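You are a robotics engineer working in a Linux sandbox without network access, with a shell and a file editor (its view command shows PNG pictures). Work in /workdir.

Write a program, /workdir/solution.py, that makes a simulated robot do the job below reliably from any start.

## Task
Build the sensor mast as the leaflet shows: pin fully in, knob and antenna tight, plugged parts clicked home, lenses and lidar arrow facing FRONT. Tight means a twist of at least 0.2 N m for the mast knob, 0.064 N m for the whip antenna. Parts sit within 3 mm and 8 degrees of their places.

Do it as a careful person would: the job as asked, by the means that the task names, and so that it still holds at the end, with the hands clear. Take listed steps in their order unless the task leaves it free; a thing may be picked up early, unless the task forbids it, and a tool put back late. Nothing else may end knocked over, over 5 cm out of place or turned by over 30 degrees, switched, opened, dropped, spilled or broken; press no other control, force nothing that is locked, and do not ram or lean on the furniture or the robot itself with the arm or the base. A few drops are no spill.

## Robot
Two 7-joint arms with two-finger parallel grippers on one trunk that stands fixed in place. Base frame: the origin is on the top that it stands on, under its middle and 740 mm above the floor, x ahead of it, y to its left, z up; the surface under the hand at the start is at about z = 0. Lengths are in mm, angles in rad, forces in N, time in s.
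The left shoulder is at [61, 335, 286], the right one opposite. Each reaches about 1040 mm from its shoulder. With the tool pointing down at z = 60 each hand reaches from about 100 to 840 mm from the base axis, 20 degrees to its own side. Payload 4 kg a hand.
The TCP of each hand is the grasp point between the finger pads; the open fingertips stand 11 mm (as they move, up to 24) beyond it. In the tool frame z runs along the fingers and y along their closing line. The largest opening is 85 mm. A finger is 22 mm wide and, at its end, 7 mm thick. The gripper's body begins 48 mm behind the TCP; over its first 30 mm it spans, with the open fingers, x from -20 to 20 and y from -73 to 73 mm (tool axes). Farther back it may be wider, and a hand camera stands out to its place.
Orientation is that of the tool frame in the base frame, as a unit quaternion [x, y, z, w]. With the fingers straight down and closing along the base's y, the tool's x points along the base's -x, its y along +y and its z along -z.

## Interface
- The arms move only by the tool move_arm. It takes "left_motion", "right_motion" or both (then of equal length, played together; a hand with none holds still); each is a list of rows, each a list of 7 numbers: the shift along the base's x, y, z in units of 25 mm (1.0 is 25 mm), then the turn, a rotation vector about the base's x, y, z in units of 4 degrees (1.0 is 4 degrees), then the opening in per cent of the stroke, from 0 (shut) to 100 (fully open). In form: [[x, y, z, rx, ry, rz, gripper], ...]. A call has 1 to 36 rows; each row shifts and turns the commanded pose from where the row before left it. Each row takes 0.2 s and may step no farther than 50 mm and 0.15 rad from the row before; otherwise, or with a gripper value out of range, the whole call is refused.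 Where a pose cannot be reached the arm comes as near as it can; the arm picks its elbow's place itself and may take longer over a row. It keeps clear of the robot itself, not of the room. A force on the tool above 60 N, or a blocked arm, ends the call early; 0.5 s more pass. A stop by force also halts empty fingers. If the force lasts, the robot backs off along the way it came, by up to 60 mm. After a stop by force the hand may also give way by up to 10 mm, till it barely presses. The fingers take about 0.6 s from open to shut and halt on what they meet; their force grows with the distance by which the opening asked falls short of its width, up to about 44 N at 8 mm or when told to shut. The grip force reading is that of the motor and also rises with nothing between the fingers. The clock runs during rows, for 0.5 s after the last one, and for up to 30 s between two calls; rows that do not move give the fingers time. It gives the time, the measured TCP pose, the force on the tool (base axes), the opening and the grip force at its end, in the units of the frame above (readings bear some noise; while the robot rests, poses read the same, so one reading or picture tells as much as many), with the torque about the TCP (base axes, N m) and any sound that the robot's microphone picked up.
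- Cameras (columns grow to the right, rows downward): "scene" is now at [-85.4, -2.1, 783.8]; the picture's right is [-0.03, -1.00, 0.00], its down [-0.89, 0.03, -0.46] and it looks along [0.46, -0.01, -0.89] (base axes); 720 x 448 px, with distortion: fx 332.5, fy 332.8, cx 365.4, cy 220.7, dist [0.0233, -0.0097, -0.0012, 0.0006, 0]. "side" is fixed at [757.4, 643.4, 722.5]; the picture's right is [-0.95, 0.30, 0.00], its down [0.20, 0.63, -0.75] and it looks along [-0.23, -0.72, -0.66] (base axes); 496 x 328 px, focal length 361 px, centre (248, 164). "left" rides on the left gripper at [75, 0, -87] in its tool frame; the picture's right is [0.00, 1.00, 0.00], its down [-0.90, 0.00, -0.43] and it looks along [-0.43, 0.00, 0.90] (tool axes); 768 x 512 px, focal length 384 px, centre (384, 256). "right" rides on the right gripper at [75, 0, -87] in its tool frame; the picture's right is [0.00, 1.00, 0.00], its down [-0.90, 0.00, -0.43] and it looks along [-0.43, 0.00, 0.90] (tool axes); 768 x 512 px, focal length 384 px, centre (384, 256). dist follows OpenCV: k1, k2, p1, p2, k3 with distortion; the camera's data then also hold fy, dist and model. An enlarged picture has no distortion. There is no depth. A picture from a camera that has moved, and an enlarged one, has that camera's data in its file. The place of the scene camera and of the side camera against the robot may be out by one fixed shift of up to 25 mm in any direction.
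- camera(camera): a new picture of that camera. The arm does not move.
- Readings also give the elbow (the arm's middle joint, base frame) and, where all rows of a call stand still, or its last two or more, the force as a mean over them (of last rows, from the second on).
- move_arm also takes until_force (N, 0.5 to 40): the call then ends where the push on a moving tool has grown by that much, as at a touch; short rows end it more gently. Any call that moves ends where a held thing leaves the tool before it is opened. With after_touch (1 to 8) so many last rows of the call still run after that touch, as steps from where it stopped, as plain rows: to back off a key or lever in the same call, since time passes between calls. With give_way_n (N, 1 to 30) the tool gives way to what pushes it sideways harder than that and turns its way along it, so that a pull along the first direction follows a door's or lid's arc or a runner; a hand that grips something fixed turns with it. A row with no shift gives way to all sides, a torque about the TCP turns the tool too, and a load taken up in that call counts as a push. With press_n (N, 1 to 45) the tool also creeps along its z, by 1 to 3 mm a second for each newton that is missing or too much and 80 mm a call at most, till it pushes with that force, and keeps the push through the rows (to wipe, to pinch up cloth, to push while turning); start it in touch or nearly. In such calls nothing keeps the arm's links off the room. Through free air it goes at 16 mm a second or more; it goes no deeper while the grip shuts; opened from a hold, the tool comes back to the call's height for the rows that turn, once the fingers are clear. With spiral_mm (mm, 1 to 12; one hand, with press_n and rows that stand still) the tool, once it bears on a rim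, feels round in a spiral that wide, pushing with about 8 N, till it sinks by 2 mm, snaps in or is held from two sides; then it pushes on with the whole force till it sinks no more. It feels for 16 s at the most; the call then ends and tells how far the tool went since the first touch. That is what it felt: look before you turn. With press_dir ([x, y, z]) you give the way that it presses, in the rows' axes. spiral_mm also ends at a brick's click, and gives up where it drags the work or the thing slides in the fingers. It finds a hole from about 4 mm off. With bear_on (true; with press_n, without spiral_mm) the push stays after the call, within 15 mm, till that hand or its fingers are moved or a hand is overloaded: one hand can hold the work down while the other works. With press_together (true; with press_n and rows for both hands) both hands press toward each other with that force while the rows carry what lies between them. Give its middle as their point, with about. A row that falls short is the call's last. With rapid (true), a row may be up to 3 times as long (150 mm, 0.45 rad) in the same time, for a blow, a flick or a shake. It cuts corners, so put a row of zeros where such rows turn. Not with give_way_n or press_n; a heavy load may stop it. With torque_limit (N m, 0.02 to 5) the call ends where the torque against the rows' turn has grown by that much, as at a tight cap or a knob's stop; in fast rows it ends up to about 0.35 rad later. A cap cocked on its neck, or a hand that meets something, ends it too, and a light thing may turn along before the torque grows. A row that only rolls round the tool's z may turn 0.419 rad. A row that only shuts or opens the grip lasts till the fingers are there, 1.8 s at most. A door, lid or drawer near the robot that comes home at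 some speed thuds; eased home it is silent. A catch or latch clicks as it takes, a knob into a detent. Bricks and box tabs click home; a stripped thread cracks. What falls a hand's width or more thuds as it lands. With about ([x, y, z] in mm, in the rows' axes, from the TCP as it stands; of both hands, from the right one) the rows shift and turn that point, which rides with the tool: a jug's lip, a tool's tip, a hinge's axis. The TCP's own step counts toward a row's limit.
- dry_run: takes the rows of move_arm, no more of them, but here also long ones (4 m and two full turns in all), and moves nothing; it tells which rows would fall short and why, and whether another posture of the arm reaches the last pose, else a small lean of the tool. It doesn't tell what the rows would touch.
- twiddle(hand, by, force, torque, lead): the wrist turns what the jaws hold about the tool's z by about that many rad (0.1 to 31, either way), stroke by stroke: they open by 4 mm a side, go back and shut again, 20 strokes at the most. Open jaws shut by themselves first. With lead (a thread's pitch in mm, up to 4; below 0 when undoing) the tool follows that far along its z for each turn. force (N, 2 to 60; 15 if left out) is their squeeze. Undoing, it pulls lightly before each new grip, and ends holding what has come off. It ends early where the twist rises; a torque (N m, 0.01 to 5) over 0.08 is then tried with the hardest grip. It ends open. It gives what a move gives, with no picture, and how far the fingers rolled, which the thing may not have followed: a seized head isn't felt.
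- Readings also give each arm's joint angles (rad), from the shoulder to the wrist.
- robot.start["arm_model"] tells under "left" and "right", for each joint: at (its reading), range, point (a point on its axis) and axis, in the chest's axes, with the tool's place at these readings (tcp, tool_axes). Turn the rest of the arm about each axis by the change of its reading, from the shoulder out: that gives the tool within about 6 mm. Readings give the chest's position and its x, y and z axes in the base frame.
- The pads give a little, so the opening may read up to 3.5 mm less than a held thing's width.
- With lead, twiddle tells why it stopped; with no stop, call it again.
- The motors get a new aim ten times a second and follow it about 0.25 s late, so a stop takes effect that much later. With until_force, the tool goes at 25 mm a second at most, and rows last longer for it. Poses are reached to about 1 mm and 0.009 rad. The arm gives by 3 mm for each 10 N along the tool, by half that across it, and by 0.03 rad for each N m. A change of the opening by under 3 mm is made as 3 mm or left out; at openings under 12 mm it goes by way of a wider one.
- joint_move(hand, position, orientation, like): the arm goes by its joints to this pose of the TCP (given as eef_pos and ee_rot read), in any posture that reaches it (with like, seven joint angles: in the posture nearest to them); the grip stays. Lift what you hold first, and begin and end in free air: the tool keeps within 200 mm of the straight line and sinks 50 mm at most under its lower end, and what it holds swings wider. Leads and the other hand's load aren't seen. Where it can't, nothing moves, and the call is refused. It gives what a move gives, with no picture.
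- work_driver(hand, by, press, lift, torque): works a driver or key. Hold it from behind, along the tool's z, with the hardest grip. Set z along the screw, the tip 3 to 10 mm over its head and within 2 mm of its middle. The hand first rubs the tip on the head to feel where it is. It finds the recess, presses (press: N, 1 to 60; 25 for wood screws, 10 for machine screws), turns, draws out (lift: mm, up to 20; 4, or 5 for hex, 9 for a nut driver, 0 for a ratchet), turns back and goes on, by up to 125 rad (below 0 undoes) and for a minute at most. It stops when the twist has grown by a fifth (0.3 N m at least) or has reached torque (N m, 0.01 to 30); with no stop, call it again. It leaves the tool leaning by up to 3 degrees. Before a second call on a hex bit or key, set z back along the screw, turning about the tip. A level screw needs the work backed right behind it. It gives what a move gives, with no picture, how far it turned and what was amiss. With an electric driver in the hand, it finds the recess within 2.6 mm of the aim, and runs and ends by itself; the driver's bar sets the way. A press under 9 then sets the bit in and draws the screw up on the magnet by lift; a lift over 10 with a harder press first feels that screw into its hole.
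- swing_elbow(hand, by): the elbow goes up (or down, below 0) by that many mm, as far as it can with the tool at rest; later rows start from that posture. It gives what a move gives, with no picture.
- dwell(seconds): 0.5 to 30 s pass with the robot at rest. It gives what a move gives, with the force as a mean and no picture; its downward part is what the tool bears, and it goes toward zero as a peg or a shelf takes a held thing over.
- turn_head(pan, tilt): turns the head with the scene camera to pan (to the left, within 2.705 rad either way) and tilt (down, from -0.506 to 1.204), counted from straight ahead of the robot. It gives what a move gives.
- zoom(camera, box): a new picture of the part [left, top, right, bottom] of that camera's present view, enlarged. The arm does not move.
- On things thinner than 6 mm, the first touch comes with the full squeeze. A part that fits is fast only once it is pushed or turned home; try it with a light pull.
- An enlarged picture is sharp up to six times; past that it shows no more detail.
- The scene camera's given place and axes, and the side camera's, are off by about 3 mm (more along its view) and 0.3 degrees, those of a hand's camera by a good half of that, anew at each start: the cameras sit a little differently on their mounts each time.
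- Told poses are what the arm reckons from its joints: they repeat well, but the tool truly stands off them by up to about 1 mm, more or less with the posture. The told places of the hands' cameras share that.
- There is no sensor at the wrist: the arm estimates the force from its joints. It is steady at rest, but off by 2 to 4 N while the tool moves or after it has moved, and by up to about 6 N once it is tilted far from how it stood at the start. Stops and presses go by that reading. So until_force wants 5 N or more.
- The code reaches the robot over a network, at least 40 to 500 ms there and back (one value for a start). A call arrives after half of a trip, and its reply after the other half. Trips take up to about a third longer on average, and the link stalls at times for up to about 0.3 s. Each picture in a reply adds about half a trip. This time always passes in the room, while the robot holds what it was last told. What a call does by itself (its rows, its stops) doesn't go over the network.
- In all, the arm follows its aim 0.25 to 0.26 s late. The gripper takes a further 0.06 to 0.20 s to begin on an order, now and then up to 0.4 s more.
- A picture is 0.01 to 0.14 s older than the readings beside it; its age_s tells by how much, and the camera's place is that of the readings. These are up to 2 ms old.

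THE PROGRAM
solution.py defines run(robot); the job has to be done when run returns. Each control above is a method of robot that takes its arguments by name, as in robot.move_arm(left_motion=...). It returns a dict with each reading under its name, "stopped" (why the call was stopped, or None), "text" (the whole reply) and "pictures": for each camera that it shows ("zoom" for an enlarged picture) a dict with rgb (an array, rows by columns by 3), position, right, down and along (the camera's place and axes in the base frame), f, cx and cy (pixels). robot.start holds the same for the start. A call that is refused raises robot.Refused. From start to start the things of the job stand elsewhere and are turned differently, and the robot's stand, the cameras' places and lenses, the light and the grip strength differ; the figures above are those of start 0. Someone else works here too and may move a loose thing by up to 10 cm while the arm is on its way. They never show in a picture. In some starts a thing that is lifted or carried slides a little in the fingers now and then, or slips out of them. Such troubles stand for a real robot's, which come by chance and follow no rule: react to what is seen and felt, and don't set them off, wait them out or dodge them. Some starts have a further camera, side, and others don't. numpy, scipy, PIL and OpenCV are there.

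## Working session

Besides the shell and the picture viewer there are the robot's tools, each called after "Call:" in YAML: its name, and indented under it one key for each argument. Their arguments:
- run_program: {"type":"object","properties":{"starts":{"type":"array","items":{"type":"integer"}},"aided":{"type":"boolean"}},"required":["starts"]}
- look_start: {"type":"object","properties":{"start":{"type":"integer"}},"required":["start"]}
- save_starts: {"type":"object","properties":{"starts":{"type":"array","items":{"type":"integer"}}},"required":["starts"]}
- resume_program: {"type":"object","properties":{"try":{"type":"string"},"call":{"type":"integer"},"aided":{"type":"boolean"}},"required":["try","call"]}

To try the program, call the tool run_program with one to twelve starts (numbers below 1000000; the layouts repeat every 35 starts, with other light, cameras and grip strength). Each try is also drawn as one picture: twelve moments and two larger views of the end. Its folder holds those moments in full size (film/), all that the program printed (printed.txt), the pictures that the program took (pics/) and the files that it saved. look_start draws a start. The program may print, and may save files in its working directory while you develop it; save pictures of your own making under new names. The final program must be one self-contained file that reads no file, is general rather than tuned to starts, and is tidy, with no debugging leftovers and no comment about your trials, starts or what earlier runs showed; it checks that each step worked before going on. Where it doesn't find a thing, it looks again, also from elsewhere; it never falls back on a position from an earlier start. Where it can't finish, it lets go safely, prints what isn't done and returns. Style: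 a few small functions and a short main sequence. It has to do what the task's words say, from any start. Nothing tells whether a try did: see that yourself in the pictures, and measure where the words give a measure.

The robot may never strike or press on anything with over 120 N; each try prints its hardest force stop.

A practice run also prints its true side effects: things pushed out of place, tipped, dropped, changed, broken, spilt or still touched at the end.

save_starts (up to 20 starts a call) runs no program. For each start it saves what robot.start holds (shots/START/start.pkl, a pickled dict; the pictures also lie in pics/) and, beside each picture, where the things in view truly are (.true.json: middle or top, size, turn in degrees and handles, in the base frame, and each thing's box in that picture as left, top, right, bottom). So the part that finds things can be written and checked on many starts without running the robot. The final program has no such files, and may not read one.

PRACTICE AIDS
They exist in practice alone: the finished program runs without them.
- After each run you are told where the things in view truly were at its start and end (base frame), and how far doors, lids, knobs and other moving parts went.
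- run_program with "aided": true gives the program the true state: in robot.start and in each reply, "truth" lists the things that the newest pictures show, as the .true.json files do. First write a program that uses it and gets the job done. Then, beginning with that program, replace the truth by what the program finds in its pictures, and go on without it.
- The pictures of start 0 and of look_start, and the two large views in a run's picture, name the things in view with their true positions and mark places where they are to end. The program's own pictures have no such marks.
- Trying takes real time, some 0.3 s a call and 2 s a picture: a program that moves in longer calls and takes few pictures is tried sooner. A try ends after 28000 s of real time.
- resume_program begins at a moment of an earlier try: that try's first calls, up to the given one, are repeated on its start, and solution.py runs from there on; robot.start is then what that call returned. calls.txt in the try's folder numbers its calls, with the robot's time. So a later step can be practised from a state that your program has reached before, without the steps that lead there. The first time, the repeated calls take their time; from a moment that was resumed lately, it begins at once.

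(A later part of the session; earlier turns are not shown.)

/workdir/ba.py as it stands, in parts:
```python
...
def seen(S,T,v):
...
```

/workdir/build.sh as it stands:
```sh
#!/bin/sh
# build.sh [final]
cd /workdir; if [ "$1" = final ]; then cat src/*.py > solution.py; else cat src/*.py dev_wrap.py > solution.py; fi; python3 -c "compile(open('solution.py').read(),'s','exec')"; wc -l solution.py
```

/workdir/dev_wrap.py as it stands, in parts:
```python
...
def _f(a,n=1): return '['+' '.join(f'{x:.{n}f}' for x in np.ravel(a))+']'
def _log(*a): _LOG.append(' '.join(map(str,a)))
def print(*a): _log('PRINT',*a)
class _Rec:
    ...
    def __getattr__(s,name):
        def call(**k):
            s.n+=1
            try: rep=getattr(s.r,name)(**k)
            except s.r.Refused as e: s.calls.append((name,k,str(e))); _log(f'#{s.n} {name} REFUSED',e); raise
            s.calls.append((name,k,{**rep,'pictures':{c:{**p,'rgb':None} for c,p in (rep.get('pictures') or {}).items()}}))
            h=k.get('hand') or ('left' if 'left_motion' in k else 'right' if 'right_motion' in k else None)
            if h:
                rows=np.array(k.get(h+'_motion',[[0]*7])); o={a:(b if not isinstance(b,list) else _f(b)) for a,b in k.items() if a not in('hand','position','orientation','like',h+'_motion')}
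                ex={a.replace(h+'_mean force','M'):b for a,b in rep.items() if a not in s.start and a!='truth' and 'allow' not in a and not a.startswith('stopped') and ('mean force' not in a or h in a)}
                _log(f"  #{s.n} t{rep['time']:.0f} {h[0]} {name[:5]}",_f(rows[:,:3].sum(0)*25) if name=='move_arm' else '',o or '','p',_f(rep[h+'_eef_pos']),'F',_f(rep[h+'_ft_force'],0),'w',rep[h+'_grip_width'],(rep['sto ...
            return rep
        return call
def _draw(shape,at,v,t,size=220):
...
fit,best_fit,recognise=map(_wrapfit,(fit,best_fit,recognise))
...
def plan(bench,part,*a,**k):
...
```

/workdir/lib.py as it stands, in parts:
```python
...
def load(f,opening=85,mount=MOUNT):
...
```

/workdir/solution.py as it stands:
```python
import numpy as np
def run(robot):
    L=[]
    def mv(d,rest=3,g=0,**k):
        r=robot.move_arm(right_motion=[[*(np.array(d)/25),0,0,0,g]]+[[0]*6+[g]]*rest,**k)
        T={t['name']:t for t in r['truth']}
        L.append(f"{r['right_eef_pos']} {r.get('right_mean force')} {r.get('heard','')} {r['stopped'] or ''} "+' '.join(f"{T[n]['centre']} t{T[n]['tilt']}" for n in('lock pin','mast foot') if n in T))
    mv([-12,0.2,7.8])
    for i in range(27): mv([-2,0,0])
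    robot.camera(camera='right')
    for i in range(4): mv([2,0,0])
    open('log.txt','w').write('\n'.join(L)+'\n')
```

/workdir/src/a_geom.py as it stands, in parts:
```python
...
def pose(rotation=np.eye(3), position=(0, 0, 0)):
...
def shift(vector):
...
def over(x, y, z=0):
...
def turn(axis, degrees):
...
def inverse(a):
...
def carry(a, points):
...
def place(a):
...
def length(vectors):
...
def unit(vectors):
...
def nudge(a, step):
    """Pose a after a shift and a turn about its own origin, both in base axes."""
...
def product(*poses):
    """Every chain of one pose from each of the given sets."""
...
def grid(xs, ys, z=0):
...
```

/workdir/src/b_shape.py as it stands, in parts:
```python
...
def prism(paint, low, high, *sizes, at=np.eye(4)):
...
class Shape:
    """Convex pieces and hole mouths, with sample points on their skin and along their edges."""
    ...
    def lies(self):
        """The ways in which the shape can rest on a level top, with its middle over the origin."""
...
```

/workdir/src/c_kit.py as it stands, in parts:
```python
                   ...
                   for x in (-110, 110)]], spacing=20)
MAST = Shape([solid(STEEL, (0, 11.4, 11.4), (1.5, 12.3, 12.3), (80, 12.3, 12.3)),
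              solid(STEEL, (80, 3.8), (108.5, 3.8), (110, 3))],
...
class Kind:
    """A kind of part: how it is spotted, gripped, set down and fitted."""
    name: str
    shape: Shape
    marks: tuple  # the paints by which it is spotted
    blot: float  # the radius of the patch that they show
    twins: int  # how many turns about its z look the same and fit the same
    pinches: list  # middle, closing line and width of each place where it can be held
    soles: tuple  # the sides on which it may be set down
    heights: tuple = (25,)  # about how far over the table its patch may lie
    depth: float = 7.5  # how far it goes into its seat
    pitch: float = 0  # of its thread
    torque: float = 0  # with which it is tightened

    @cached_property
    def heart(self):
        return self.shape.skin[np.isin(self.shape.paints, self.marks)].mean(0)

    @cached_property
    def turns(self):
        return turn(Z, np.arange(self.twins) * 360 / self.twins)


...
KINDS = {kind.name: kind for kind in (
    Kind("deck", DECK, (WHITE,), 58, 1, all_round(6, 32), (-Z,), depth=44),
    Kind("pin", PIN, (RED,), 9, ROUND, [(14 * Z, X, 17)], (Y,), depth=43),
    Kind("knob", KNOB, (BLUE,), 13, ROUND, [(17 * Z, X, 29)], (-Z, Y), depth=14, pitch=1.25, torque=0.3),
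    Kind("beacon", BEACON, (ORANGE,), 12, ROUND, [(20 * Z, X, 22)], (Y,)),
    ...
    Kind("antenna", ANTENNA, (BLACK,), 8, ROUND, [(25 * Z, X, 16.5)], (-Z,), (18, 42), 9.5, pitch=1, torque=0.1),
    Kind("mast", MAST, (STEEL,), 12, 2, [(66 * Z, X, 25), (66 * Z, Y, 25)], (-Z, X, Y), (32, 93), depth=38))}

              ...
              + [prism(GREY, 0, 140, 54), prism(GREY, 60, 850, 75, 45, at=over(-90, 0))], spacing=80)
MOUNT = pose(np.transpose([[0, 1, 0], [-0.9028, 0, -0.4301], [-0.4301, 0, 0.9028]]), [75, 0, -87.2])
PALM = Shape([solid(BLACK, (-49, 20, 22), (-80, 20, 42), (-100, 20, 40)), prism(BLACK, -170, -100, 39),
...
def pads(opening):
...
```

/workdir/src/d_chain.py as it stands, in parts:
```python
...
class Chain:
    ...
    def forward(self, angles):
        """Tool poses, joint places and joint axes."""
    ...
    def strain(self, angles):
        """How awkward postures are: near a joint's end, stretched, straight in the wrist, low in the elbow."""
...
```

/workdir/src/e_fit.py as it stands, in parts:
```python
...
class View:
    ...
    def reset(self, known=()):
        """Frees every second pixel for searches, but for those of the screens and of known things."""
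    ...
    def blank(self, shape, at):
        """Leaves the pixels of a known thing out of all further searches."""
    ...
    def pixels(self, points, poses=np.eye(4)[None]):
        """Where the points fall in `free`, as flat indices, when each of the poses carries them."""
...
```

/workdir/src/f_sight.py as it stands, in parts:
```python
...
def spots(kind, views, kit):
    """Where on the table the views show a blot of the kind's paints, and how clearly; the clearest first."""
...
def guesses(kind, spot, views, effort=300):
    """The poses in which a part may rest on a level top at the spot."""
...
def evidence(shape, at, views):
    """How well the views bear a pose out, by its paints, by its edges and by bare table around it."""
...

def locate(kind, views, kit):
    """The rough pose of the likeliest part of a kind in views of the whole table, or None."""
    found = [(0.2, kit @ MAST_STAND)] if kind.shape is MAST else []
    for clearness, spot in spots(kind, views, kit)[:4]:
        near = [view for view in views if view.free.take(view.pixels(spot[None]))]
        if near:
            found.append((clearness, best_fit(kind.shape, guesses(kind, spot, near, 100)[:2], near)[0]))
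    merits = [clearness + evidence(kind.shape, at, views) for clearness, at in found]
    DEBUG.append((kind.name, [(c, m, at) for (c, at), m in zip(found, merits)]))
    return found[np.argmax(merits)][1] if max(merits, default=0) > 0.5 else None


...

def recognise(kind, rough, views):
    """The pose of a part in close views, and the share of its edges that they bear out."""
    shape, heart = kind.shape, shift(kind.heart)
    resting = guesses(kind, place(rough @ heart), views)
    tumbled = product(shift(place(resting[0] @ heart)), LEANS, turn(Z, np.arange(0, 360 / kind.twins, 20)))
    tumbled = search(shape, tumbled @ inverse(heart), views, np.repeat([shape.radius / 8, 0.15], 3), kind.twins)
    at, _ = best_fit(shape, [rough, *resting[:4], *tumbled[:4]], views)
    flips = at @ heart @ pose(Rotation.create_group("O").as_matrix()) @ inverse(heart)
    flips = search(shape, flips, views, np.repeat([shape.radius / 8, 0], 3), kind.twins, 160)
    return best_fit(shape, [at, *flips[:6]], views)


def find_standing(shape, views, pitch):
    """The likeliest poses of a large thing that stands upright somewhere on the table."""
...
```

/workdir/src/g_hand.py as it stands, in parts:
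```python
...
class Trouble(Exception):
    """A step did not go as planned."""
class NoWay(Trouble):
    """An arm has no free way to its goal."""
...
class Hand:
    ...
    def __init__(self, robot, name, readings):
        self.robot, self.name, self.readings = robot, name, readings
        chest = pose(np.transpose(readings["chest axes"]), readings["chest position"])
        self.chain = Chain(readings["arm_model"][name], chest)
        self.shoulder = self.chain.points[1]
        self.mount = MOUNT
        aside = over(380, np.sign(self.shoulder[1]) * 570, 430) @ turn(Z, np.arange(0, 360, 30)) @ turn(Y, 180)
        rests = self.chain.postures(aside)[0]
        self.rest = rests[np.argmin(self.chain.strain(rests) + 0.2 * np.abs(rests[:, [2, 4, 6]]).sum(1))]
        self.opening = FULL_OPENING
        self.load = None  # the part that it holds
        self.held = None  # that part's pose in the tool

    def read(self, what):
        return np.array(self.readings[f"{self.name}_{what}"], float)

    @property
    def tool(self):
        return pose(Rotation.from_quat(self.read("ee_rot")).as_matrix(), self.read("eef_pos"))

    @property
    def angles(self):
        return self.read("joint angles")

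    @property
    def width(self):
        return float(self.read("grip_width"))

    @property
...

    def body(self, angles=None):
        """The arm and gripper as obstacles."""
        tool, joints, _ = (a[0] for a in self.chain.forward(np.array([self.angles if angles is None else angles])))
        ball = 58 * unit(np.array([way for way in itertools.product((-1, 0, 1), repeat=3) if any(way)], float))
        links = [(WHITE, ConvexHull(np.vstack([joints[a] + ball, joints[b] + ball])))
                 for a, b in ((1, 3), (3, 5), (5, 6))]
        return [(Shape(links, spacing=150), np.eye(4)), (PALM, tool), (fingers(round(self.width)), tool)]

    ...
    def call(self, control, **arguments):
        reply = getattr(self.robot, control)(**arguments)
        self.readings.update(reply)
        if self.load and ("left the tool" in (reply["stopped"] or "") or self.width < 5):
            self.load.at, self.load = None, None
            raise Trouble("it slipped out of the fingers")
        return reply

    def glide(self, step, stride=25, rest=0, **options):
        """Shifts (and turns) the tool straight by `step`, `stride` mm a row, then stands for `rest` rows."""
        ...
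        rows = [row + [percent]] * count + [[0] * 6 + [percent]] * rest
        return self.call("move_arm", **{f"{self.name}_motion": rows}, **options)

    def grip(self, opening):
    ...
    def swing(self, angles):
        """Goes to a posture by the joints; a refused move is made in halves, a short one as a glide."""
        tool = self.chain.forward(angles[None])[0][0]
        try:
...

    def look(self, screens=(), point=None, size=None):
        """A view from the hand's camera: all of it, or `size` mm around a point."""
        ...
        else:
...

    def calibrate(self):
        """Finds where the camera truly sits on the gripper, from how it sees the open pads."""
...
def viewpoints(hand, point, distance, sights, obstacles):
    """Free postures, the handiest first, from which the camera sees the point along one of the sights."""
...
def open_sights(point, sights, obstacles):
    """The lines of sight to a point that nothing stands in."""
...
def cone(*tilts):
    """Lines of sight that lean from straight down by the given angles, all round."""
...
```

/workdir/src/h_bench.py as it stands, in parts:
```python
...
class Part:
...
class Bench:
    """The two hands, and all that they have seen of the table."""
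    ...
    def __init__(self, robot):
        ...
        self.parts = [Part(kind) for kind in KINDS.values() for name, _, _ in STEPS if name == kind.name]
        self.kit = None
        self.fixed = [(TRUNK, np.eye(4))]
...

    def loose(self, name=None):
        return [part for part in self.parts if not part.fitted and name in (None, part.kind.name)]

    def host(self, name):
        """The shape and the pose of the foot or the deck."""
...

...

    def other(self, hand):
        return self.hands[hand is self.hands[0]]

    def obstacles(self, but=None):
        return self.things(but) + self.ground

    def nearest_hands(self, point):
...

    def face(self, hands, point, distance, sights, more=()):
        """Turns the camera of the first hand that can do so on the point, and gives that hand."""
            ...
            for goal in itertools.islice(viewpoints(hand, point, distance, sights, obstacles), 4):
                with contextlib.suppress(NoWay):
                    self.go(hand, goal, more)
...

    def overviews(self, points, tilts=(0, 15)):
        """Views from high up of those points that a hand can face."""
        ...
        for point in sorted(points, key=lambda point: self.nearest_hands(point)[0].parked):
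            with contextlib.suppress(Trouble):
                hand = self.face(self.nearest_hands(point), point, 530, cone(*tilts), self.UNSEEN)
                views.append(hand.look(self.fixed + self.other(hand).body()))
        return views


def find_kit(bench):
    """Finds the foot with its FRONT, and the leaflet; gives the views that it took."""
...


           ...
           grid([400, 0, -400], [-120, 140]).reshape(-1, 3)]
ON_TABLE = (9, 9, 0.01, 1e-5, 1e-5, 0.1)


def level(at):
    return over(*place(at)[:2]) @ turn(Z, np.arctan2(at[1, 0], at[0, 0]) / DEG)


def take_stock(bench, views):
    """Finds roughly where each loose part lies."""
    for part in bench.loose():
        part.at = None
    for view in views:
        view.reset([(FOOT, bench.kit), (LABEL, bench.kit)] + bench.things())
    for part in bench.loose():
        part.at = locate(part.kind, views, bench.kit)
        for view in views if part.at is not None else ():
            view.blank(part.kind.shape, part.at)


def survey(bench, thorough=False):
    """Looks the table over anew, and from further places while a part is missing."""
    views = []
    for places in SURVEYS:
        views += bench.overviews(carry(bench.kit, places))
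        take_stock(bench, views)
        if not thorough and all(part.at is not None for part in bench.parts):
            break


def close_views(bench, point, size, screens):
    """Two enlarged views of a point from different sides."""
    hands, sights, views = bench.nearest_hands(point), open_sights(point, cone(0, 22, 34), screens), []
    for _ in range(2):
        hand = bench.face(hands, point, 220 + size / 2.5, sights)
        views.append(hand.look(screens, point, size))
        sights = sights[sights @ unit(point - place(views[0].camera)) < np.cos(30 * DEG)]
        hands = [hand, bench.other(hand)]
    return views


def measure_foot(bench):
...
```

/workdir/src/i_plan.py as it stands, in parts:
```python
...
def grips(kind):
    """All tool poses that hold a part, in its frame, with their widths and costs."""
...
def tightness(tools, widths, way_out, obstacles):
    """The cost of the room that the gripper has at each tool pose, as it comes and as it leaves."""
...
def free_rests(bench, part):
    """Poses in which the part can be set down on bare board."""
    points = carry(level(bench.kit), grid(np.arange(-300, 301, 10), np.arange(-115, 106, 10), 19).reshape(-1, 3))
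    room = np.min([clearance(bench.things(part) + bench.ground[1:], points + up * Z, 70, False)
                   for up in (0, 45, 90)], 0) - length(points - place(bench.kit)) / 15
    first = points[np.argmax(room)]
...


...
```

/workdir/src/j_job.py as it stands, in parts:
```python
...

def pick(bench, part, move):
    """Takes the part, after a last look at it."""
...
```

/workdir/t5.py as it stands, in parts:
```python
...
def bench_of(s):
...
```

View /workdir/v/m.png

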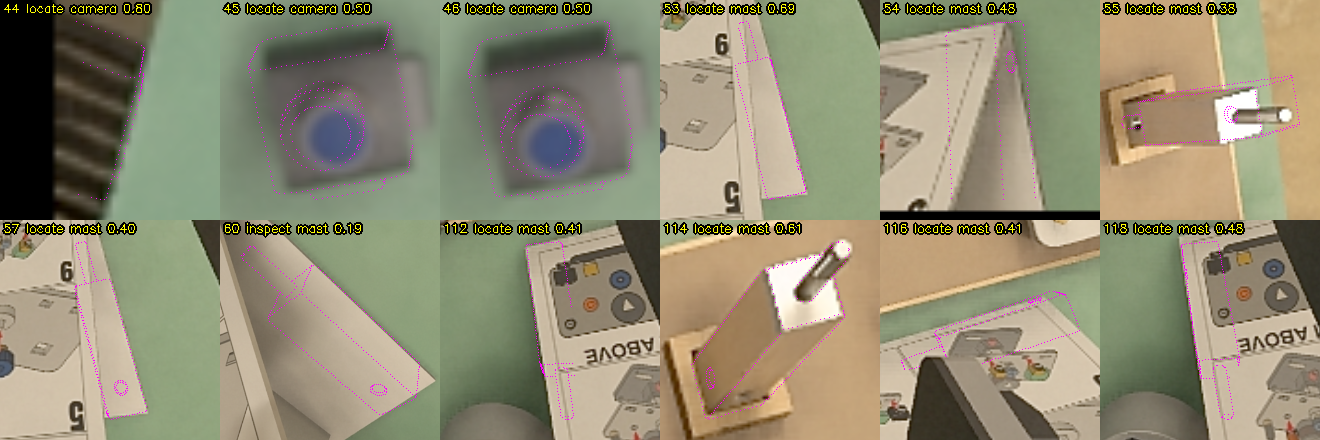

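```bash
cd /workdir && cat > t7.py <<'E'
# cost breakdown: t7.py start name
from t5 import *
import lib
tl=lambda T:round(np.arccos(np.clip(-T[2,2],-1,1))/DEG)
def why(b,p,m,out):
    if m.hand is None: return print('  none')
    g,w,c=grips(p.kind); i=np.argmin(np.abs(g-m.grip).sum((1,2))); A,B=p.at@m.twin@m.grip,m.target@m.grip; ob=b.obstacles(p); W=np.array([m.width])
    print(f'  {m.hand.name} {m.cost:.1f} bite {c[i]} tilt {tl(A)}/{tl(B)} tight {tightness(A[None],W,LIFT*Z,ob)[0]:.1f}/{tightness(B[None],W,out,ob)[0]:.1f} strain',m.hand.chain.strain(np.array([m.approach,m.arrival])),m.approach,m.arrival)
for a in sys.argv[1:]:
    s,name=a.split(':'); b=bench_of(int(s)); print(a)
    for n,host,seat in STEPS:
        if n==name: break
        p=b.loose(n)[0]; p.at=b.host(host)[1]@seat; p.fitted=True
    seats=b.host(host)[1]@np.array([x for o,_,x in STEPS if o==name]); bm=best_move
    for p in b.loose(name):
        def spy(*a): m=bm(*a); why(b,p,m,seats[0,:3,2]*(p.kind.depth+HOVER) if len(a)==3 else LIFT*Z); return m
        lib.best_move=spy; print(' ',p.middle); plan(b,p,seats)
E
OMP_NUM_THREADS=1 python3 t7.py 1:pin 0:pin 0:lamp 1:beacon 26:lamp 29:lamp 10:camera
```

```text
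1:pin
  [691. -80.  28.]
  none
  right 6.3 bite 0.45 tilt 10/10 tight 0.2/0.3 strain [0.33 0.  ] [ 0.4   0.98 -0.    0.97  0.08  1.03 -0.43] [ 0.49  0.63 -0.02  1.79  0.18  0.57 -0.65]
0:pin
  [591.  20.  28.]
  left 2.8 bite 0.15 tilt 10/18 tight 0.3/0.3 strain [0.96 0.65] [ 0.37  1.19 -0.38  0.56  0.26  1.58  2.58] [ 0.42  1.19 -0.39  0.72  0.05  1.27  2.58]
0:lamp
  [ 639. -376.   22.]
  right 3.4 bite 0.45 tilt 40/50 tight 0.1/0.0 strain [0.07 0.04] [0.26 0.69 0.02 2.09 1.85 0.5  0.55] [-0.12  0.7   0.01  1.76 -1.01  1.13  2.37]
  [595. 274.  14.]
  none
  left 8.4 bite 1.1 tilt 4/30 tight 0.7/0.0 strain [0.15 0.5 ] [ 0.1   0.81 -0.    1.35  0.    1.04  0.03] [ 0.64  1.    0.41  1.16 -0.12  1.51 -2.64]
1:beacon
  [459. 126.  22.]
  left 7.0 bite 1.1 tilt 32/60 tight 0.1/1.2 strain [0.21 0.74] [ 0.13  0.87  0.02  1.42 -0.44  1.27 -0.37] [ 0.23  1.24 -0.37  0.7  -0.69  1.45  1.88]
  right 7.4 bite 0.45 tilt 12/10 tight 0.2/0.0 strain [0.17 0.22] [ 0.96  0.83 -0.01  1.32  0.24  0.92 -0.58] [-0.13  0.88 -0.    1.24  0.16  1.13 -2.31]
26:lamp
  [ 798. -231.   11.]
  none
  none
  [377. 200.  22.]
  left 5.2 bite 0.45 tilt 50/40 tight 1.1/0.0 strain [0.23 0.6 ] [-0.28  0.89  0.04  1.76 -0.64  1.26 -0.34] [-0.35  0.7  -1.16  2.22  1.96  0.46 -1.51]
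29:lamp
  [ 838. -198.   11.]
  none
  none
  [198. 196.  22.]
  none
  right 5.7 bite 0.15 tilt 10/10 tight 0.2/0.3 strain [0.07 0.24] [ 1.21  0.73  0.01  1.53 -0.24  0.85  1.45] [ 1.07  0.9   0.    1.2  -0.17  1.13  2.15]
10:camera
  [895. 339.  15.]
  none
  left 16.1 bite 0.15 tilt 43/10 tight 0.1/0.1 strain [0.66 0.35] [ 0.37  1.24  0.37  0.81  0.43  0.78 -1.35] [ 0.12  1.    0.    0.99 -0.13  1.02 -2.41]
  [297. 330.  32.]
  left 10.0 bite 1.1 tilt 60/60 tight 0.0/1.2 strain [1.7  0.75] [-1.55  0.95 -0.24  2.36  2.44 -0.8  -0.06] [ 0.94  1.21  0.81  0.96  0.19  1.62 -1.99]
  right 6.3 bite 0.0 tilt 10/10 tight 0.0/0.0 strain [0.41 0.16] [ 1.15  1.05  0.    0.8  -0.16  1.2   1.03] [ 1.19  0.82  0.01  1.33 -0.19  1.06  2.05]
```

```bash
cd /workdir && cat > ed.py <<'E'
class F:
    def __init__(s,n): s.n=n if '.' in n else f'/workdir/src/{n}.py'; s.s=open(s.n).read()
    def rep(s,a,b):
        assert s.s.count(a)>=1,('missing',s.n,a); s.s=s.s.replace(a,b); return s.save()
    def cut(s,a,b,t):
        i=s.s.index(a); j=s.s.index(b,i+1) if b else len(s.s); s.s=s.s[:i]+t+s.s[j:]; return s.save()
    def save(s): open(s.n,'w').write(s.s); return s
E
python3 - <<'E'
from ed import F
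k=F('c_kit')
k.rep('[(14 * Z, X, 17)]','[(15 * Z, X, 17), (21 * Z, X, 17)]')
k.rep('''    torque: float = 0  # with which it is tightened
''','''    torque: float = 0  # with which it is tightened
    push: float = 45  # the force that it may take to get it home
''')
k.rep('depth=44)','depth=44, push=12)').rep('depth=43)','depth=43, push=0)').rep('(32, 93), depth=38)','(32, 93), 35, push=12)').rep('torque=0.3','torque=0.26')
h=F('g_hand')
h.rep('''        self.opening = FULL_OPENING
''','''        self.aim, self.opening = self.tool, FULL_OPENING  # as they were last commanded
''')
h.rep('''        self.readings.update(reply)
''','''        self.readings.update(reply)
        if reply["stopped"] or control == "twiddle" or "press_n" in arguments:
            self.aim = self.tool
''')
h.rep('''        return self.call("move_arm", **{f"{self.name}_motion": rows}, **options)
''','''        self.aim = nudge(self.aim, step)
        return self.call("move_arm", **{f"{self.name}_motion": rows}, **options)

    def glide_to(self, tool, stride=25, **options):
        return self.glide(gap(self.aim, tool), stride, **options)
''')
h.cut('        tool = self.chain.forward(angles[None])[0][0]','    def look','''        tool, before = self.chain.forward(angles[None])[0][0], self.aim
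        try:
            self.aim = tool
            reply = self.call("joint_move", hand=self.name, position=place(tool).tolist(), like=angles.tolist(),
                              orientation=Rotation.from_matrix(tool[:3, :3]).as_quat().tolist())
        except self.robot.Refused:
            self.aim = before
            if np.abs(angles - self.angles).max() > 0.4 and length(gap(before, tool) / np.repeat([40, 0.2], 3)) > 1:
                self.swing((self.angles + angles) / 2)
                return self.swing(angles)
            reply = self.glide_to(tool)
        if reply["stopped"]:
            raise Trouble(reply["stopped"])

''')
h.rep('''    def body(self''','''    @property
    def load_at(self):
        return self.tool @ self.held

    def body(self''')
f=F('f_sight')
f.cut('def locate','def recognise','''def locate(kind, views, kit, ruled_out):
    """The rough pose of the likeliest part of a kind in views of the whole table, or None."""
    found = [(1, kit @ MAST_STAND)] if kind.shape is MAST else []
    for clearness, spot in spots(kind, views, kit)[:4 + len(ruled_out)]:
        near = [view for view in views if view.free.take(view.pixels(spot[None]))]
        if near:
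            found.append((clearness, best_fit(kind.shape, guesses(kind, spot, near, 100)[:2], near)[0]))
    merits = [2 * clearness + evidence(kind.shape, at, views) - sum(length(place(at) - point) < 40 for point in ruled_out)
              for clearness, at in found]
    return found[np.argmax(merits)][1] if max(merits, default=0) > 0.7 else None


''')
b=F('h_bench')
b.cut('''        self.kit = None''','    def loose','''        self.foot = Part(Kind("foot", FOOT, (GREY,), 60, 1, [], ()), fitted=True)
        self.parts.append(self.foot)
        self.kit = self.leaflet = None
        self.ruled_out = {name: [] for name in KINDS}  # places where a close look found no such part

''')
b.cut('    def host','    def other','''    def part(self, name):
        return next(part for part in self.parts if part.kind.name == name)

    def move_stand(self, part, at):
        """Notes that the foot and all that is fitted to it stand so that `part` has the given pose."""
        change = at @ inverse(part.at)
        for other in self.parts:
            if other.fitted:
                other.at = change @ other.at

    def things(self, but=None):
        loads = [hand.load for hand in self.hands]
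        things = [(part.kind.shape, part.at) for part in self.parts if part not in (but, *loads)]
        return [(shape, at) for shape, at in [(TRUNK, np.eye(4)), (LEAFLET, self.leaflet), *things] if at is not None]

''')
b.rep('return self.things(but) + self.ground','return self.things(but) + [(shape, self.kit) for shape in (BOARD, RESTS) if self.kit is not None]')
b.rep('hand.look(self.fixed + self.other(hand).body())','hand.look([(TRUNK, np.eye(4)), *self.other(hand).body()])')
b.cut('def find_kit',None,'''ON_TABLE = (9, 9, 0.01, 1e-5, 1e-5, 0.1)
GOOD_MATCH = 0.4
SURVEYS = [np.array([[330, -20, 0], [110, 60, 0], [-110, 60, 0], [-330, -20, 0.0]]),
           grid([400, 0, -400], [-120, 140]).reshape(-1, 3)]


def level(at):
    return over(*place(at)[:2]) @ turn(Z, np.arctan2(at[1, 0], at[0, 0]) / DEG)


def find_kit(bench):
    """Finds the foot with its FRONT, and the board; gives the views that it took."""
    views = []
    for places in (grid([480], [-230, 230]), grid([300, 650], [-330, 0, 330])):
        views += bench.overviews(places.reshape(-1, 3))
        rough = find_standing(FOOT_ON_BOARD, views, 30)[0] @ turn(Z, [0, 90, 180, 270])
        foot, match = best_fit(FOOT, rough, views, reach=4, doubt=ON_TABLE)
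        if match > 0.5:
            bench.foot.at = level(foot)
            bench.kit = fit(BOARD, level(foot), views, 4, ON_TABLE)[0]
            return views
    raise Trouble("the mast foot is not to be seen")


def take_stock(bench, views):
    """Finds the leaflet, and roughly where each loose part lies."""
    bench.leaflet = best_fit(LEAFLET, find_standing(LEAFLET, views, 60)[:2], views, reach=8, doubt=ON_TABLE)[0]
    for part in bench.loose():
        part.at = None
    for view in views:
        view.reset([(LABEL, bench.kit), (LEAFLET_SHADE, bench.leaflet), (TRUNK_SHADE, np.eye(4))] + bench.things())
    for part in bench.loose():
        part.at = locate(part.kind, views, bench.kit, bench.ruled_out[part.kind.name])
        for view in views if part.at is not None else ():
            view.blank(part.kind.shape, part.at)


def survey(bench, thorough=False):
    """Looks the table over anew, and from further places while a part is missing."""
    views = []
    for places in SURVEYS:
        views += bench.overviews(carry(bench.kit, places))
        take_stock(bench, views)
        if not thorough and all(part.at is not None for part in bench.parts):
            break


def close_views(bench, part, hands=None):
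    """Two enlarged views of a part, from sides as far apart as they can be had."""
    point, size, screens = part.middle, 2 * part.kind.shape.radius + 55, bench.things(part)
    sights = open_sights(point, cone(27, 36), screens)
    hand = bench.face(hands or bench.nearest_hands(point), point, 200 + size / 2.5, [sights, cone(0, 14)])
    first = hand.look(screens, point, size)
    sights = np.vstack([sights, cone(0, 14)])
    apart = np.arccos(np.minimum(sights @ unit(point - place(first.camera)), 1)) / DEG
    hand = bench.face([hand, bench.other(hand)], point, 200 + size / 2.5, [sights[apart > some] for some in (48, 25)])
    return [first, hand.look(screens, point, size)]


def measure_foot(bench, hands=None):
    at, matches = fit(FOOT, bench.foot.at, close_views(bench, bench.foot, hands), 3, (5, 5, 3, 1e-5, 1e-5, 0.02))
    bench.move_stand(bench.foot, at)


def inspect(bench, part):
    """Finds the exact pose of a loose part; where it is not as last seen, the table is searched again."""
    for search_round in range(4):
        if search_round:
            survey(bench, thorough=search_round > 1)
        if part.at is not None:
            at, match = recognise(part.kind, part.at, close_views(bench, part))
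            if match > GOOD_MATCH:
                part.at = at
                return
            bench.ruled_out[part.kind.name].append(place(part.at))
    raise Trouble("it is not to be found")


''')
b.cut('    def face','    def overviews','''    def face(self, hands, point, distance, choices, more=()):
        """Turns a camera on the point, along a sight of the first choice that serves, and gives its hand."""
        for hand, sights in itertools.product(hands, choices):
            obstacles = self.obstacles() + self.other(hand).body(self.other(hand).rest) + list(more)
            for goal in itertools.islice(viewpoints(hand, point, distance, sights, obstacles), 4):
                with contextlib.suppress(NoWay):
                    self.go(hand, goal, more)
                    return hand
        raise NoWay("no hand can look there")

''')
b.rep('with contextlib.suppress(Trouble):','with contextlib.suppress(NoWay):').rep('530, cone(*tilts),','530, [cone(0, 15)],').rep('points, tilts=(0, 15))','points)')
k.rep('MAST = Shape(','LEAFLET_SHADE = Shape([prism(PAPER, 0, 30, 235, 150, at=over(0, 50))], spacing=90)\nMAST = Shape(')
k.rep('MOUNT = pose(','TRUNK_SHADE = Shape([prism(GREY, 0, 200, 80, at=over(60, y)) for y in (-330, 330)], spacing=90)\nMOUNT = pose(')
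p=F('i_plan')
p.rep('level(bench.kit)','bench.kit').rep('bench.ground[1:]','[(RESTS, bench.kit)]').rep('points - place(bench.kit)','points - place(bench.foot.at)')
j=F('j_job')
j.cut('def pick',None,'''def look_at(hand, shape, at, screens):
    return hand.look(screens, place(at @ shift(shape.middle)), 2 * shape.radius + 30)


def pick(bench, part, move):
    """Takes the part, after a last look at it."""
    hand, shape = move.hand, part.kind.shape
    hand.grip(move.width + PLAY)
    bench.go(hand, move.approach)
    view = look_at(hand, shape, part.at, bench.things(part))
    at, matches = fit(shape, part.at, [view], 2, (1.5, 1.5, 0.1, 0.005, 0.005, 0.02))
    if matches.mean() < 0.75 * GOOD_MATCH:
        raise Trouble("it no longer lies where it was")
    part.at = at @ move.twin
    hand.glide_to(part.at @ move.grip @ shift(-35 * Z))
    hand.glide_to(part.at @ move.grip, 5, until_force=14)
    if length(gap(hand.tool, part.at @ move.grip)[:3]) > 3:
        raise Trouble("the fingers met something on their way to it")
    hand.grip(0)
    if abs(hand.width + 0.5 - move.width) > 3:
        raise Trouble("the fingers did not close on it as planned")
    off = place(inverse(hand.tool) @ part.at @ move.grip) * [1, 0, 1]
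    hand.load, hand.held = part, shift(off) @ inverse(move.grip)
    hand.glide(LIFT * Z, 12)


def sight_load(hand, screens):
    """Finds how the load sits between the pads. One picture tells little about its distance from the
    camera, so that is left as it was unless the load has plainly slid."""
    shape, tool = hand.load.kind.shape, hand.tool
    view = look_at(hand, shape, hand.load_at, screens)
    at, matches = fit(shape, hand.load_at, [view], 1.5, (2, 0.5, 0.1, 0.01, 0.03, 0.02), (tool @ turn(Y, -36))[:3, :3])
    match, slide = matches.mean(), length(carry(at, shape.corners) - carry(hand.load_at, shape.corners)).max()
    if match < 1.25 * GOOD_MATCH or slide > 3:
        slides = product(shift(np.array([0 * X, 4 * X, -4 * X, 5 * Z, 10 * Z])), turn(Y, [0, -12, 12]))
        at, match = best_fit(shape, tool @ slides @ hand.held, [view], reach=1.5, axes=tool[:3, :3],
                             doubt=(2, 0.5, 2, 0.01, 0.08, 0.03))
    if match < 0.75 * GOOD_MATCH:
        raise Trouble("it does not sit in the fingers as it should")
    hand.held = inverse(tool) @ at


def sight_host(bench, hand, host):
    """Finds the foot or the deck anew, as this hand's camera sees it."""
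    view = hand.look(bench.things(host) + ([(hand.load.kind.shape, hand.load_at)] if hand.load else []))
    at, matches = fit(host.kind.shape, host.at, [view], 2, (1.5, 1.5, 0.7, 0.003, 0.003, 0.02))
    if matches.mean() < GOOD_MATCH:
        raise Trouble(f"the {host.kind.name} is not where it was")
    bench.move_stand(host, at)


def line_up(bench, hand, host, seat):
    """Brings the load to just outside its seat, and gives its pose at home."""
    kind = hand.load.kind
    if kind.shape is not DECK:  # the deck hides all that lies under it
        sight_host(bench, hand, host)
    hand.glide_to(host.at @ seat @ shift((kind.depth + 5) * Z) @ inverse(hand.held), 6)
    return host.at @ seat


def short_of(hand, home):
    """How far the load still is from home."""
    return place(inverse(home) @ hand.load_at)[2]


def press(hand, way, force, rows=6, **options):
    return hand.glide(0 * Z, rest=rows, press_n=force, press_dir=way.tolist(), **options)


def push_home(hand, home):
    kind, inward = hand.load.kind, -home[:3, 2]
    for _ in range(3):
        reply = hand.glide_to(home @ shift(-1.5 * Z) @ inverse(hand.held), 3, until_force=9)
        if short_of(hand, home) < 4 or not kind.push:
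            break
        reply = press(hand, inward, 12, spiral_mm=4)
    print("short", short_of(hand, home).round(1))
    if short_of(hand, home) > 4:
        raise Trouble("it does not enter its seat")
    for force in (12, 18, 25, 32, 38, 45):
        if force <= kind.push and "click" not in reply.get("heard", ""):
            reply = press(hand, inward, force, 8)
            print("short", short_of(hand, home).round(1))


def screw_on(hand, home):
    part = hand.load
    hand.glide(-home[:3, 2] * 12, 2, until_force=7)
    print("short", short_of(hand, home).round(1))
    hand.load, part.at = None, None
    for _ in range(6):
        reply = hand.call("twiddle", hand=hand.name, by=30, torque=part.kind.torque, lead=part.kind.pitch)
        print("short", short_of(hand, home).round(1))
        if reply["stopped"]:
            break


def let_go(hand):
    if hand.load:
        hand.load.at, hand.load = hand.load_at, None
    hand.grip(hand.width + PLAY)
    hand.glide(-BACK_OFF * hand.tool[:3, 2], 14)


def set_down(hand, target):
    hand.glide_to(shift(8 * Z) @ target @ inverse(hand.held), 12)
    hand.glide(-12 * Z, 1.5, until_force=7)
    let_go(hand)


def check_seated(bench, hand, part, host, seat):
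    shape, part.at = part.kind.shape, host.at @ seat
    if shape is not DECK:
        sight_host(bench, hand, host)
    home = host.at @ seat
    view = look_at(hand, shape, home, bench.things(part))
    at, match = best_fit(shape, home @ shift(np.outer([0, 3, 6], Z)), [view], reach=1, axes=home[:3, :3],
                         doubt=(0.2, 0.2, 3, 0.01, 0.01, 0.03))
    print("seated", part.kind.name, (gap(np.eye(4), inverse(home) @ at) / [1, 1, 1, DEG, DEG, DEG]).round(1), round(match, 2))
    part.at = at
    if match < 0.75 * GOOD_MATCH:
        raise Trouble("it is not to be seen in its seat")


def install(bench, name, host, seats):
    """Fits one part of a kind into one of the seats, and gives that seat's number."""
    for _ in range(4):
        part = bench.loose(name)[0]
        inspect(bench, part)
        move = plan(bench, part, host.at @ seats)
        if move.hand is None:
            raise Trouble("there is no room to grip it")
        hand, seat = move.hand, inverse(host.at) @ move.target
        if part.kind.shape is DECK:
            measure_foot(bench, [hand])
        try:
            pick(bench, part, move)
            bench.go(hand, move.arrival)
        except Trouble as trouble:
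            print(name, trouble)
            let_go(hand)
            continue
        sight_load(hand, bench.things())
        if move.aside:
            set_down(hand, move.target)
            continue
        (screw_on if part.kind.pitch else push_home)(hand, line_up(bench, hand, host, seat))
        let_go(hand)
        check_seated(bench, hand, part, host, seat)
        part.fitted = True
        return np.argmin(length(place(seats) - place(seat)))
    raise Trouble("no grip leads to its seat")


def run(robot):
    bench = Bench(robot)
    for hand in bench.hands:
        hand.glide((400 - hand.tool[2, 3]) * Z, 40)
        hand.calibrate()
    find_kit(bench)
    survey(bench)
    measure_foot(bench)
    steps = list(STEPS)
    while steps:
        name, host, _ = steps[0]
        seats = np.array([seat for other, _, seat in steps if other == name])
        steps.pop(install(bench, name, bench.part(host), seats))
    for hand in bench.hands:
        bench.go(hand, hand.rest)
''')
d=F('dev_wrap.py')
d.rep("            return rep\n","""            for t in rep.get('truth') or []:
                c=np.array(t['centre']); old=s.seen.setdefault(t['name'],[])
                if not old or length(np.array(old)-c).min()>6:
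                    if len(old)>=1+('lamp' in t['name'] or 'camera' in t['name']) and h and min(length(c-rep[x+'_eef_pos']) for x in('left','right'))>70: _log('    TRUTH',t['name'],_f(c,0),t.get('yaw'),t.get('tilt'))
                    if h: old.append(c)
            return rep
""").rep("s.n=0","s.n=0; s.seen={}")
E
./build.sh
```

```text
1450 solution.py
```

Call:
run_program:
  starts: [0,1,2,20]
  aided: true

```text
start 0: the program ran to its end; ended at 229 s after 92 calls; force stops 0; side effects: mast deck is still touched; picture: runs/011_start0/film.png
truly, at the start (base frame, mm): square mast middle [595.0, -235.0, 66.0], turned 90.0 degrees; lock pin middle [591.0, 20.0, 28.0], turned 90.0 degrees; sensor deck middle [417.0, -338.0, 30.0], turned 90.0 degrees; mast lidar middle [430.0, 44.0, 36.0], turned 172.0 degrees; mast knob middle [530.0, -235.0, 23.0], turned 90.0 degrees; whip antenna middle [505.0, 190.0, 47.0], turned 90.0 degrees; mast camera middle [626.0, -447.0, 26.0], turned 37.0 degrees; mast camera middle [427.0, 300.0, 20.0], turned 12.0 degrees; head lamp middle [639.0, -376.0, 22.0], turned -129.0 degrees; head lamp middle [595.0, 274.0, 14.0], turned 79.0 degrees; position receiver middle [557.0, 133.0, 24.0], turned 74.0 degrees; status beacon middle [629.0, 159.0, 22.0], turned 144.0 degrees; mast foot middle [495.0, -100.0, 36.0], turned 90.0 degrees; mast kit board middle [500.0, -100.0, 15.0], turned 90.0 degrees; mast leaflet middle [194.0, -12.0, 133.0], turned 100.0 degrees; duster middle [356.0, -589.0, 17.0], its own corners [[328.0, -622.0, 1.0], [293.0, -499.0, 4.0], [322.0, -499.0, 1.0], [461.0, -633.0, 2.0]], 33% lying open
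truly, at the end (base frame, mm): square mast middle [494.0, -101.0, 81.0], turned 90.0 degrees; lock pin middle [503.0, -100.0, 42.0], turned 89.0 degrees; sensor deck middle [479.0, -102.0, 111.0], turned 90.0 degrees; mast lidar middle [430.0, 43.0, 36.0], turned 172.0 degrees; mast knob middle [530.0, -235.0, 23.0], turned 90.0 degrees; whip antenna middle [505.0, 190.0, 47.0], turned 90.0 degrees; mast camera middle [626.0, -447.0, 26.0], turned 37.0 degrees; mast camera middle [427.0, 300.0, 20.0], turned 12.0 degrees; head lamp middle [639.0, -376.0, 22.0], turned -131.0 degrees; head lamp middle [595.0, 274.0, 14.0], turned 80.0 degrees; position receiver middle [557.0, 133.0, 24.0], turned 74.0 degrees; status beacon middle [629.0, 159.0, 22.0], turned 144.0 degrees; mast foot middle [495.0, -100.0, 36.0], turned 90.0 degrees; mast kit board middle [500.0, -100.0, 15.0], turned 90.0 degrees; mast leaflet middle [194.0, -12.0, 133.0], turned 100.0 degrees

start 1: the program ran to its end; ended at 145 s after 66 calls; force stops 0; side effects: none; picture: runs/011_start1/film.png
truly, at the start (base frame, mm): square mast middle [695.0, -335.0, 66.0], turned 90.0 degrees; lock pin middle [691.0, -80.0, 28.0], turned 90.0 degrees; sensor deck middle [517.0, -438.0, 30.0], turned 90.0 degrees; mast lidar middle [515.0, -25.0, 38.0], turned 90.0 degrees; mast knob middle [630.0, -335.0, 23.0], turned 90.0 degrees; whip antenna middle [605.0, 90.0, 47.0], turned 90.0 degrees; mast camera middle [638.0, -599.0, 21.0], turned -11.0 degrees; mast camera middle [744.0, 187.0, 21.0], turned -79.0 degrees; head lamp middle [646.0, -524.0, 22.0], turned 113.0 degrees; head lamp middle [646.0, -20.0, 22.0], turned 134.0 degrees; position receiver middle [621.0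, 136.0, 24.0], turned 173.0 degrees; status beacon middle [459.0, 126.0, 22.0], turned 55.0 degrees; mast leaflet middle [289.0, -239.0, 133.0], turned 92.0 degrees; mast foot middle [595.0, -200.0, 36.0], turned 90.0 degrees; mast kit board middle [600.0, -200.0, 15.0], turned 90.0 degrees; duster middle [456.0, -689.0, 17.0], its own corners [[428.0, -722.0, 1.0], [393.0, -599.0, 4.0], [422.0, -599.0, 1.0], [561.0, -733.0, 2.0]], 33% lying open
truly, at the end (base frame, mm): square mast middle [595.0, -200.0, 81.0], turned 90.0 degrees; lock pin middle [603.0, -200.0, 42.0], turned 88.0 degrees; sensor deck middle [517.0, -438.0, 30.0], turned 90.0 degrees; mast lidar middle [515.0, -25.0, 38.0], turned 90.0 degrees; mast knob middle [630.0, -335.0, 23.0], turned 90.0 degrees; whip antenna middle [605.0, 90.0, 47.0], turned 90.0 degrees; mast camera middle [638.0, -599.0, 21.0], turned -11.0 degrees; mast camera middle [744.0, 187.0, 21.0], turned -79.0 degrees; head lamp middle [646.0, -524.0, 22.0], turned 113.0 degrees; head lamp middle [646.0, -20.0, 22.0], turned 134.0 degrees; position receiver middle [621.0, 136.0, 24.0], turned 174.0 degrees; status beacon middle [462.0, 124.0, 22.0], turned -30.0 degrees; mast foot middle [595.0, -200.0, 36.0], turned 90.0 degrees; mast kit board middle [600.0, -200.0, 15.0], turned 90.0 degrees; mast leaflet middle [289.0, -239.0, 133.0], turned 92.0 degrees

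start 2: the program ran to its end; ended at 251 s after 132 calls; force stops 0; side effects: none; picture: runs/011_start2/film.png
truly, at the start (base frame, mm): square mast middle [658.0, -28.0, 66.0], turned 135.0 degrees; lock pin middle [474.0, 149.0, 28.0], turned 135.0 degrees; sensor deck middle [605.0, -227.0, 30.0], turned 135.0 degrees; mast lidar middle [324.0, 27.0, 36.0], turned 172.0 degrees; mast knob middle [612.0, -74.0, 23.0], turned 135.0 degrees; whip antenna middle [293.0, 209.0, 47.0], turned 135.0 degrees; mast camera middle [776.0, -68.0, 32.0], turned -75.0 degrees; mast camera middle [405.0, 112.0, 32.0], turned 150.0 degrees; head lamp middle [821.0, -227.0, 11.0], turned -23.0 degrees; head lamp middle [381.0, 259.0, 22.0], turned -173.0 degrees; position receiver middle [282.0, 111.0, 24.0], turned 124.0 degrees; status beacon middle [146.0, 144.0, 22.0], turned 135.0 degrees; mast foot middle [491.0, -4.0, 36.0], turned 135.0 degrees; mast leaflet middle [244.0, -175.0, 133.0], turned 132.0 degrees; mast kit board middle [495.0, 0.0, 15.0], turned 135.0 degrees
truly, at the end (base frame, mm): square mast middle [492.0, -4.0, 81.0], turned 135.0 degrees; lock pin middle [497.0, 2.0, 42.0], turned 135.0 degrees; sensor deck middle [482.0, -14.0, 111.0], turned 135.0 degrees; mast lidar middle [324.0, 27.0, 36.0], turned 172.0 degrees; mast knob middle [612.0, -74.0, 23.0], turned 135.0 degrees; whip antenna middle [294.0, 209.0, 47.0], turned 135.0 degrees; mast camera middle [776.0, -68.0, 32.0], turned -75.0 degrees; mast camera middle [405.0, 112.0, 32.0], turned 150.0 degrees; head lamp middle [821.0, -227.0, 11.0], turned -23.0 degrees; head lamp middle [381.0, 259.0, 22.0], turned -173.0 degrees; position receiver middle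 [282.0, 111.0, 24.0], turned 124.0 degrees; status beacon middle [144.0, 142.0, 22.0], turned -149.0 degrees; mast foot middle [491.0, -4.0, 36.0], turned 135.0 degrees; mast kit board middle [495.0, 0.0, 15.0], turned 135.0 degrees; mast leaflet middle [244.0, -175.0, 133.0], turned 132.0 degrees; duster middle [739.0, -448.0, 17.0], its own corners [[742.0, -491.0, 1.0], [631.0, -429.0, 4.0], [651.0, -409.0, 1.0], [844.0, -404.0, 2.0]], 33% lying open

start 20: the program ran to its end; ended at 122 s after 63 calls; force stops 0; side effects: mast pin is still touched; picture: runs/011_start20/film.png
truly, at the start (base frame, mm): square mast middle [645.0, -285.0, 66.0], turned 90.0 degrees; lock pin middle [641.0, -30.0, 28.0], turned 90.0 degrees; sensor deck middle [467.0, -388.0, 30.0], turned 90.0 degrees; mast lidar middle [465.0, 25.0, 38.0], turned 90.0 degrees; mast knob middle [580.0, -285.0, 23.0], turned 90.0 degrees; whip antenna middle [555.0, 140.0, 47.0], turned 90.0 degrees; mast camera middle [585.0, -402.0, 32.0], turned 90.0 degrees; mast camera middle [448.0, 236.0, 21.0], turned -110.0 degrees; head lamp middle [641.0, -495.0, 22.0], turned 159.0 degrees; head lamp middle [683.0, 50.0, 22.0], turned -165.0 degrees; position receiver middle [583.0, 203.0, 24.0], turned 36.0 degrees; status beacon middle [603.0, 107.0, 22.0], turned -127.0 degrees; mast foot middle [545.0, -150.0, 36.0], turned 90.0 degrees; mast kit board middle [550.0, -150.0, 15.0], turned 90.0 degrees; mast leaflet middle [260.0, -253.0, 133.0], turned 94.0 degrees; duster middle [406.0, -639.0, 17.0], its own corners [[378.0, -672.0, 1.0], [343.0, -549.0, 4.0], [372.0, -549.0, 1.0], [511.0, -683.0, 2.0]], 33% lying open
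truly, at the end (base frame, mm): square mast middle [545.0, -150.0, 81.0], turned -180.0 degrees; lock pin middle [589.0, -150.0, 44.0], turned 90.0 degrees; sensor deck middle [467.0, -388.0, 30.0], turned 90.0 degrees; mast lidar middle [465.0, 25.0, 38.0], turned 90.0 degrees; mast knob middle [580.0, -285.0, 23.0], turned 90.0 degrees; whip antenna middle [555.0, 140.0, 47.0], turned 90.0 degrees; mast camera middle [585.0, -402.0, 32.0], turned 90.0 degrees; mast camera middle [448.0, 236.0, 21.0], turned -110.0 degrees; head lamp middle [641.0, -495.0, 22.0], turned 158.0 degrees; head lamp middle [683.0, 50.0, 22.0], turned -166.0 degrees; position receiver middle [583.0, 203.0, 24.0], turned 36.0 degrees; status beacon middle [601.0, 109.0, 22.0], turned 148.0 degrees; mast foot middle [545.0, -150.0, 36.0], turned 90.0 degrees; mast kit board middle [550.0, -150.0, 15.0], turned 90.0 degrees; mast leaflet middle [260.0, -253.0, 133.0], turned 94.0 degrees
```

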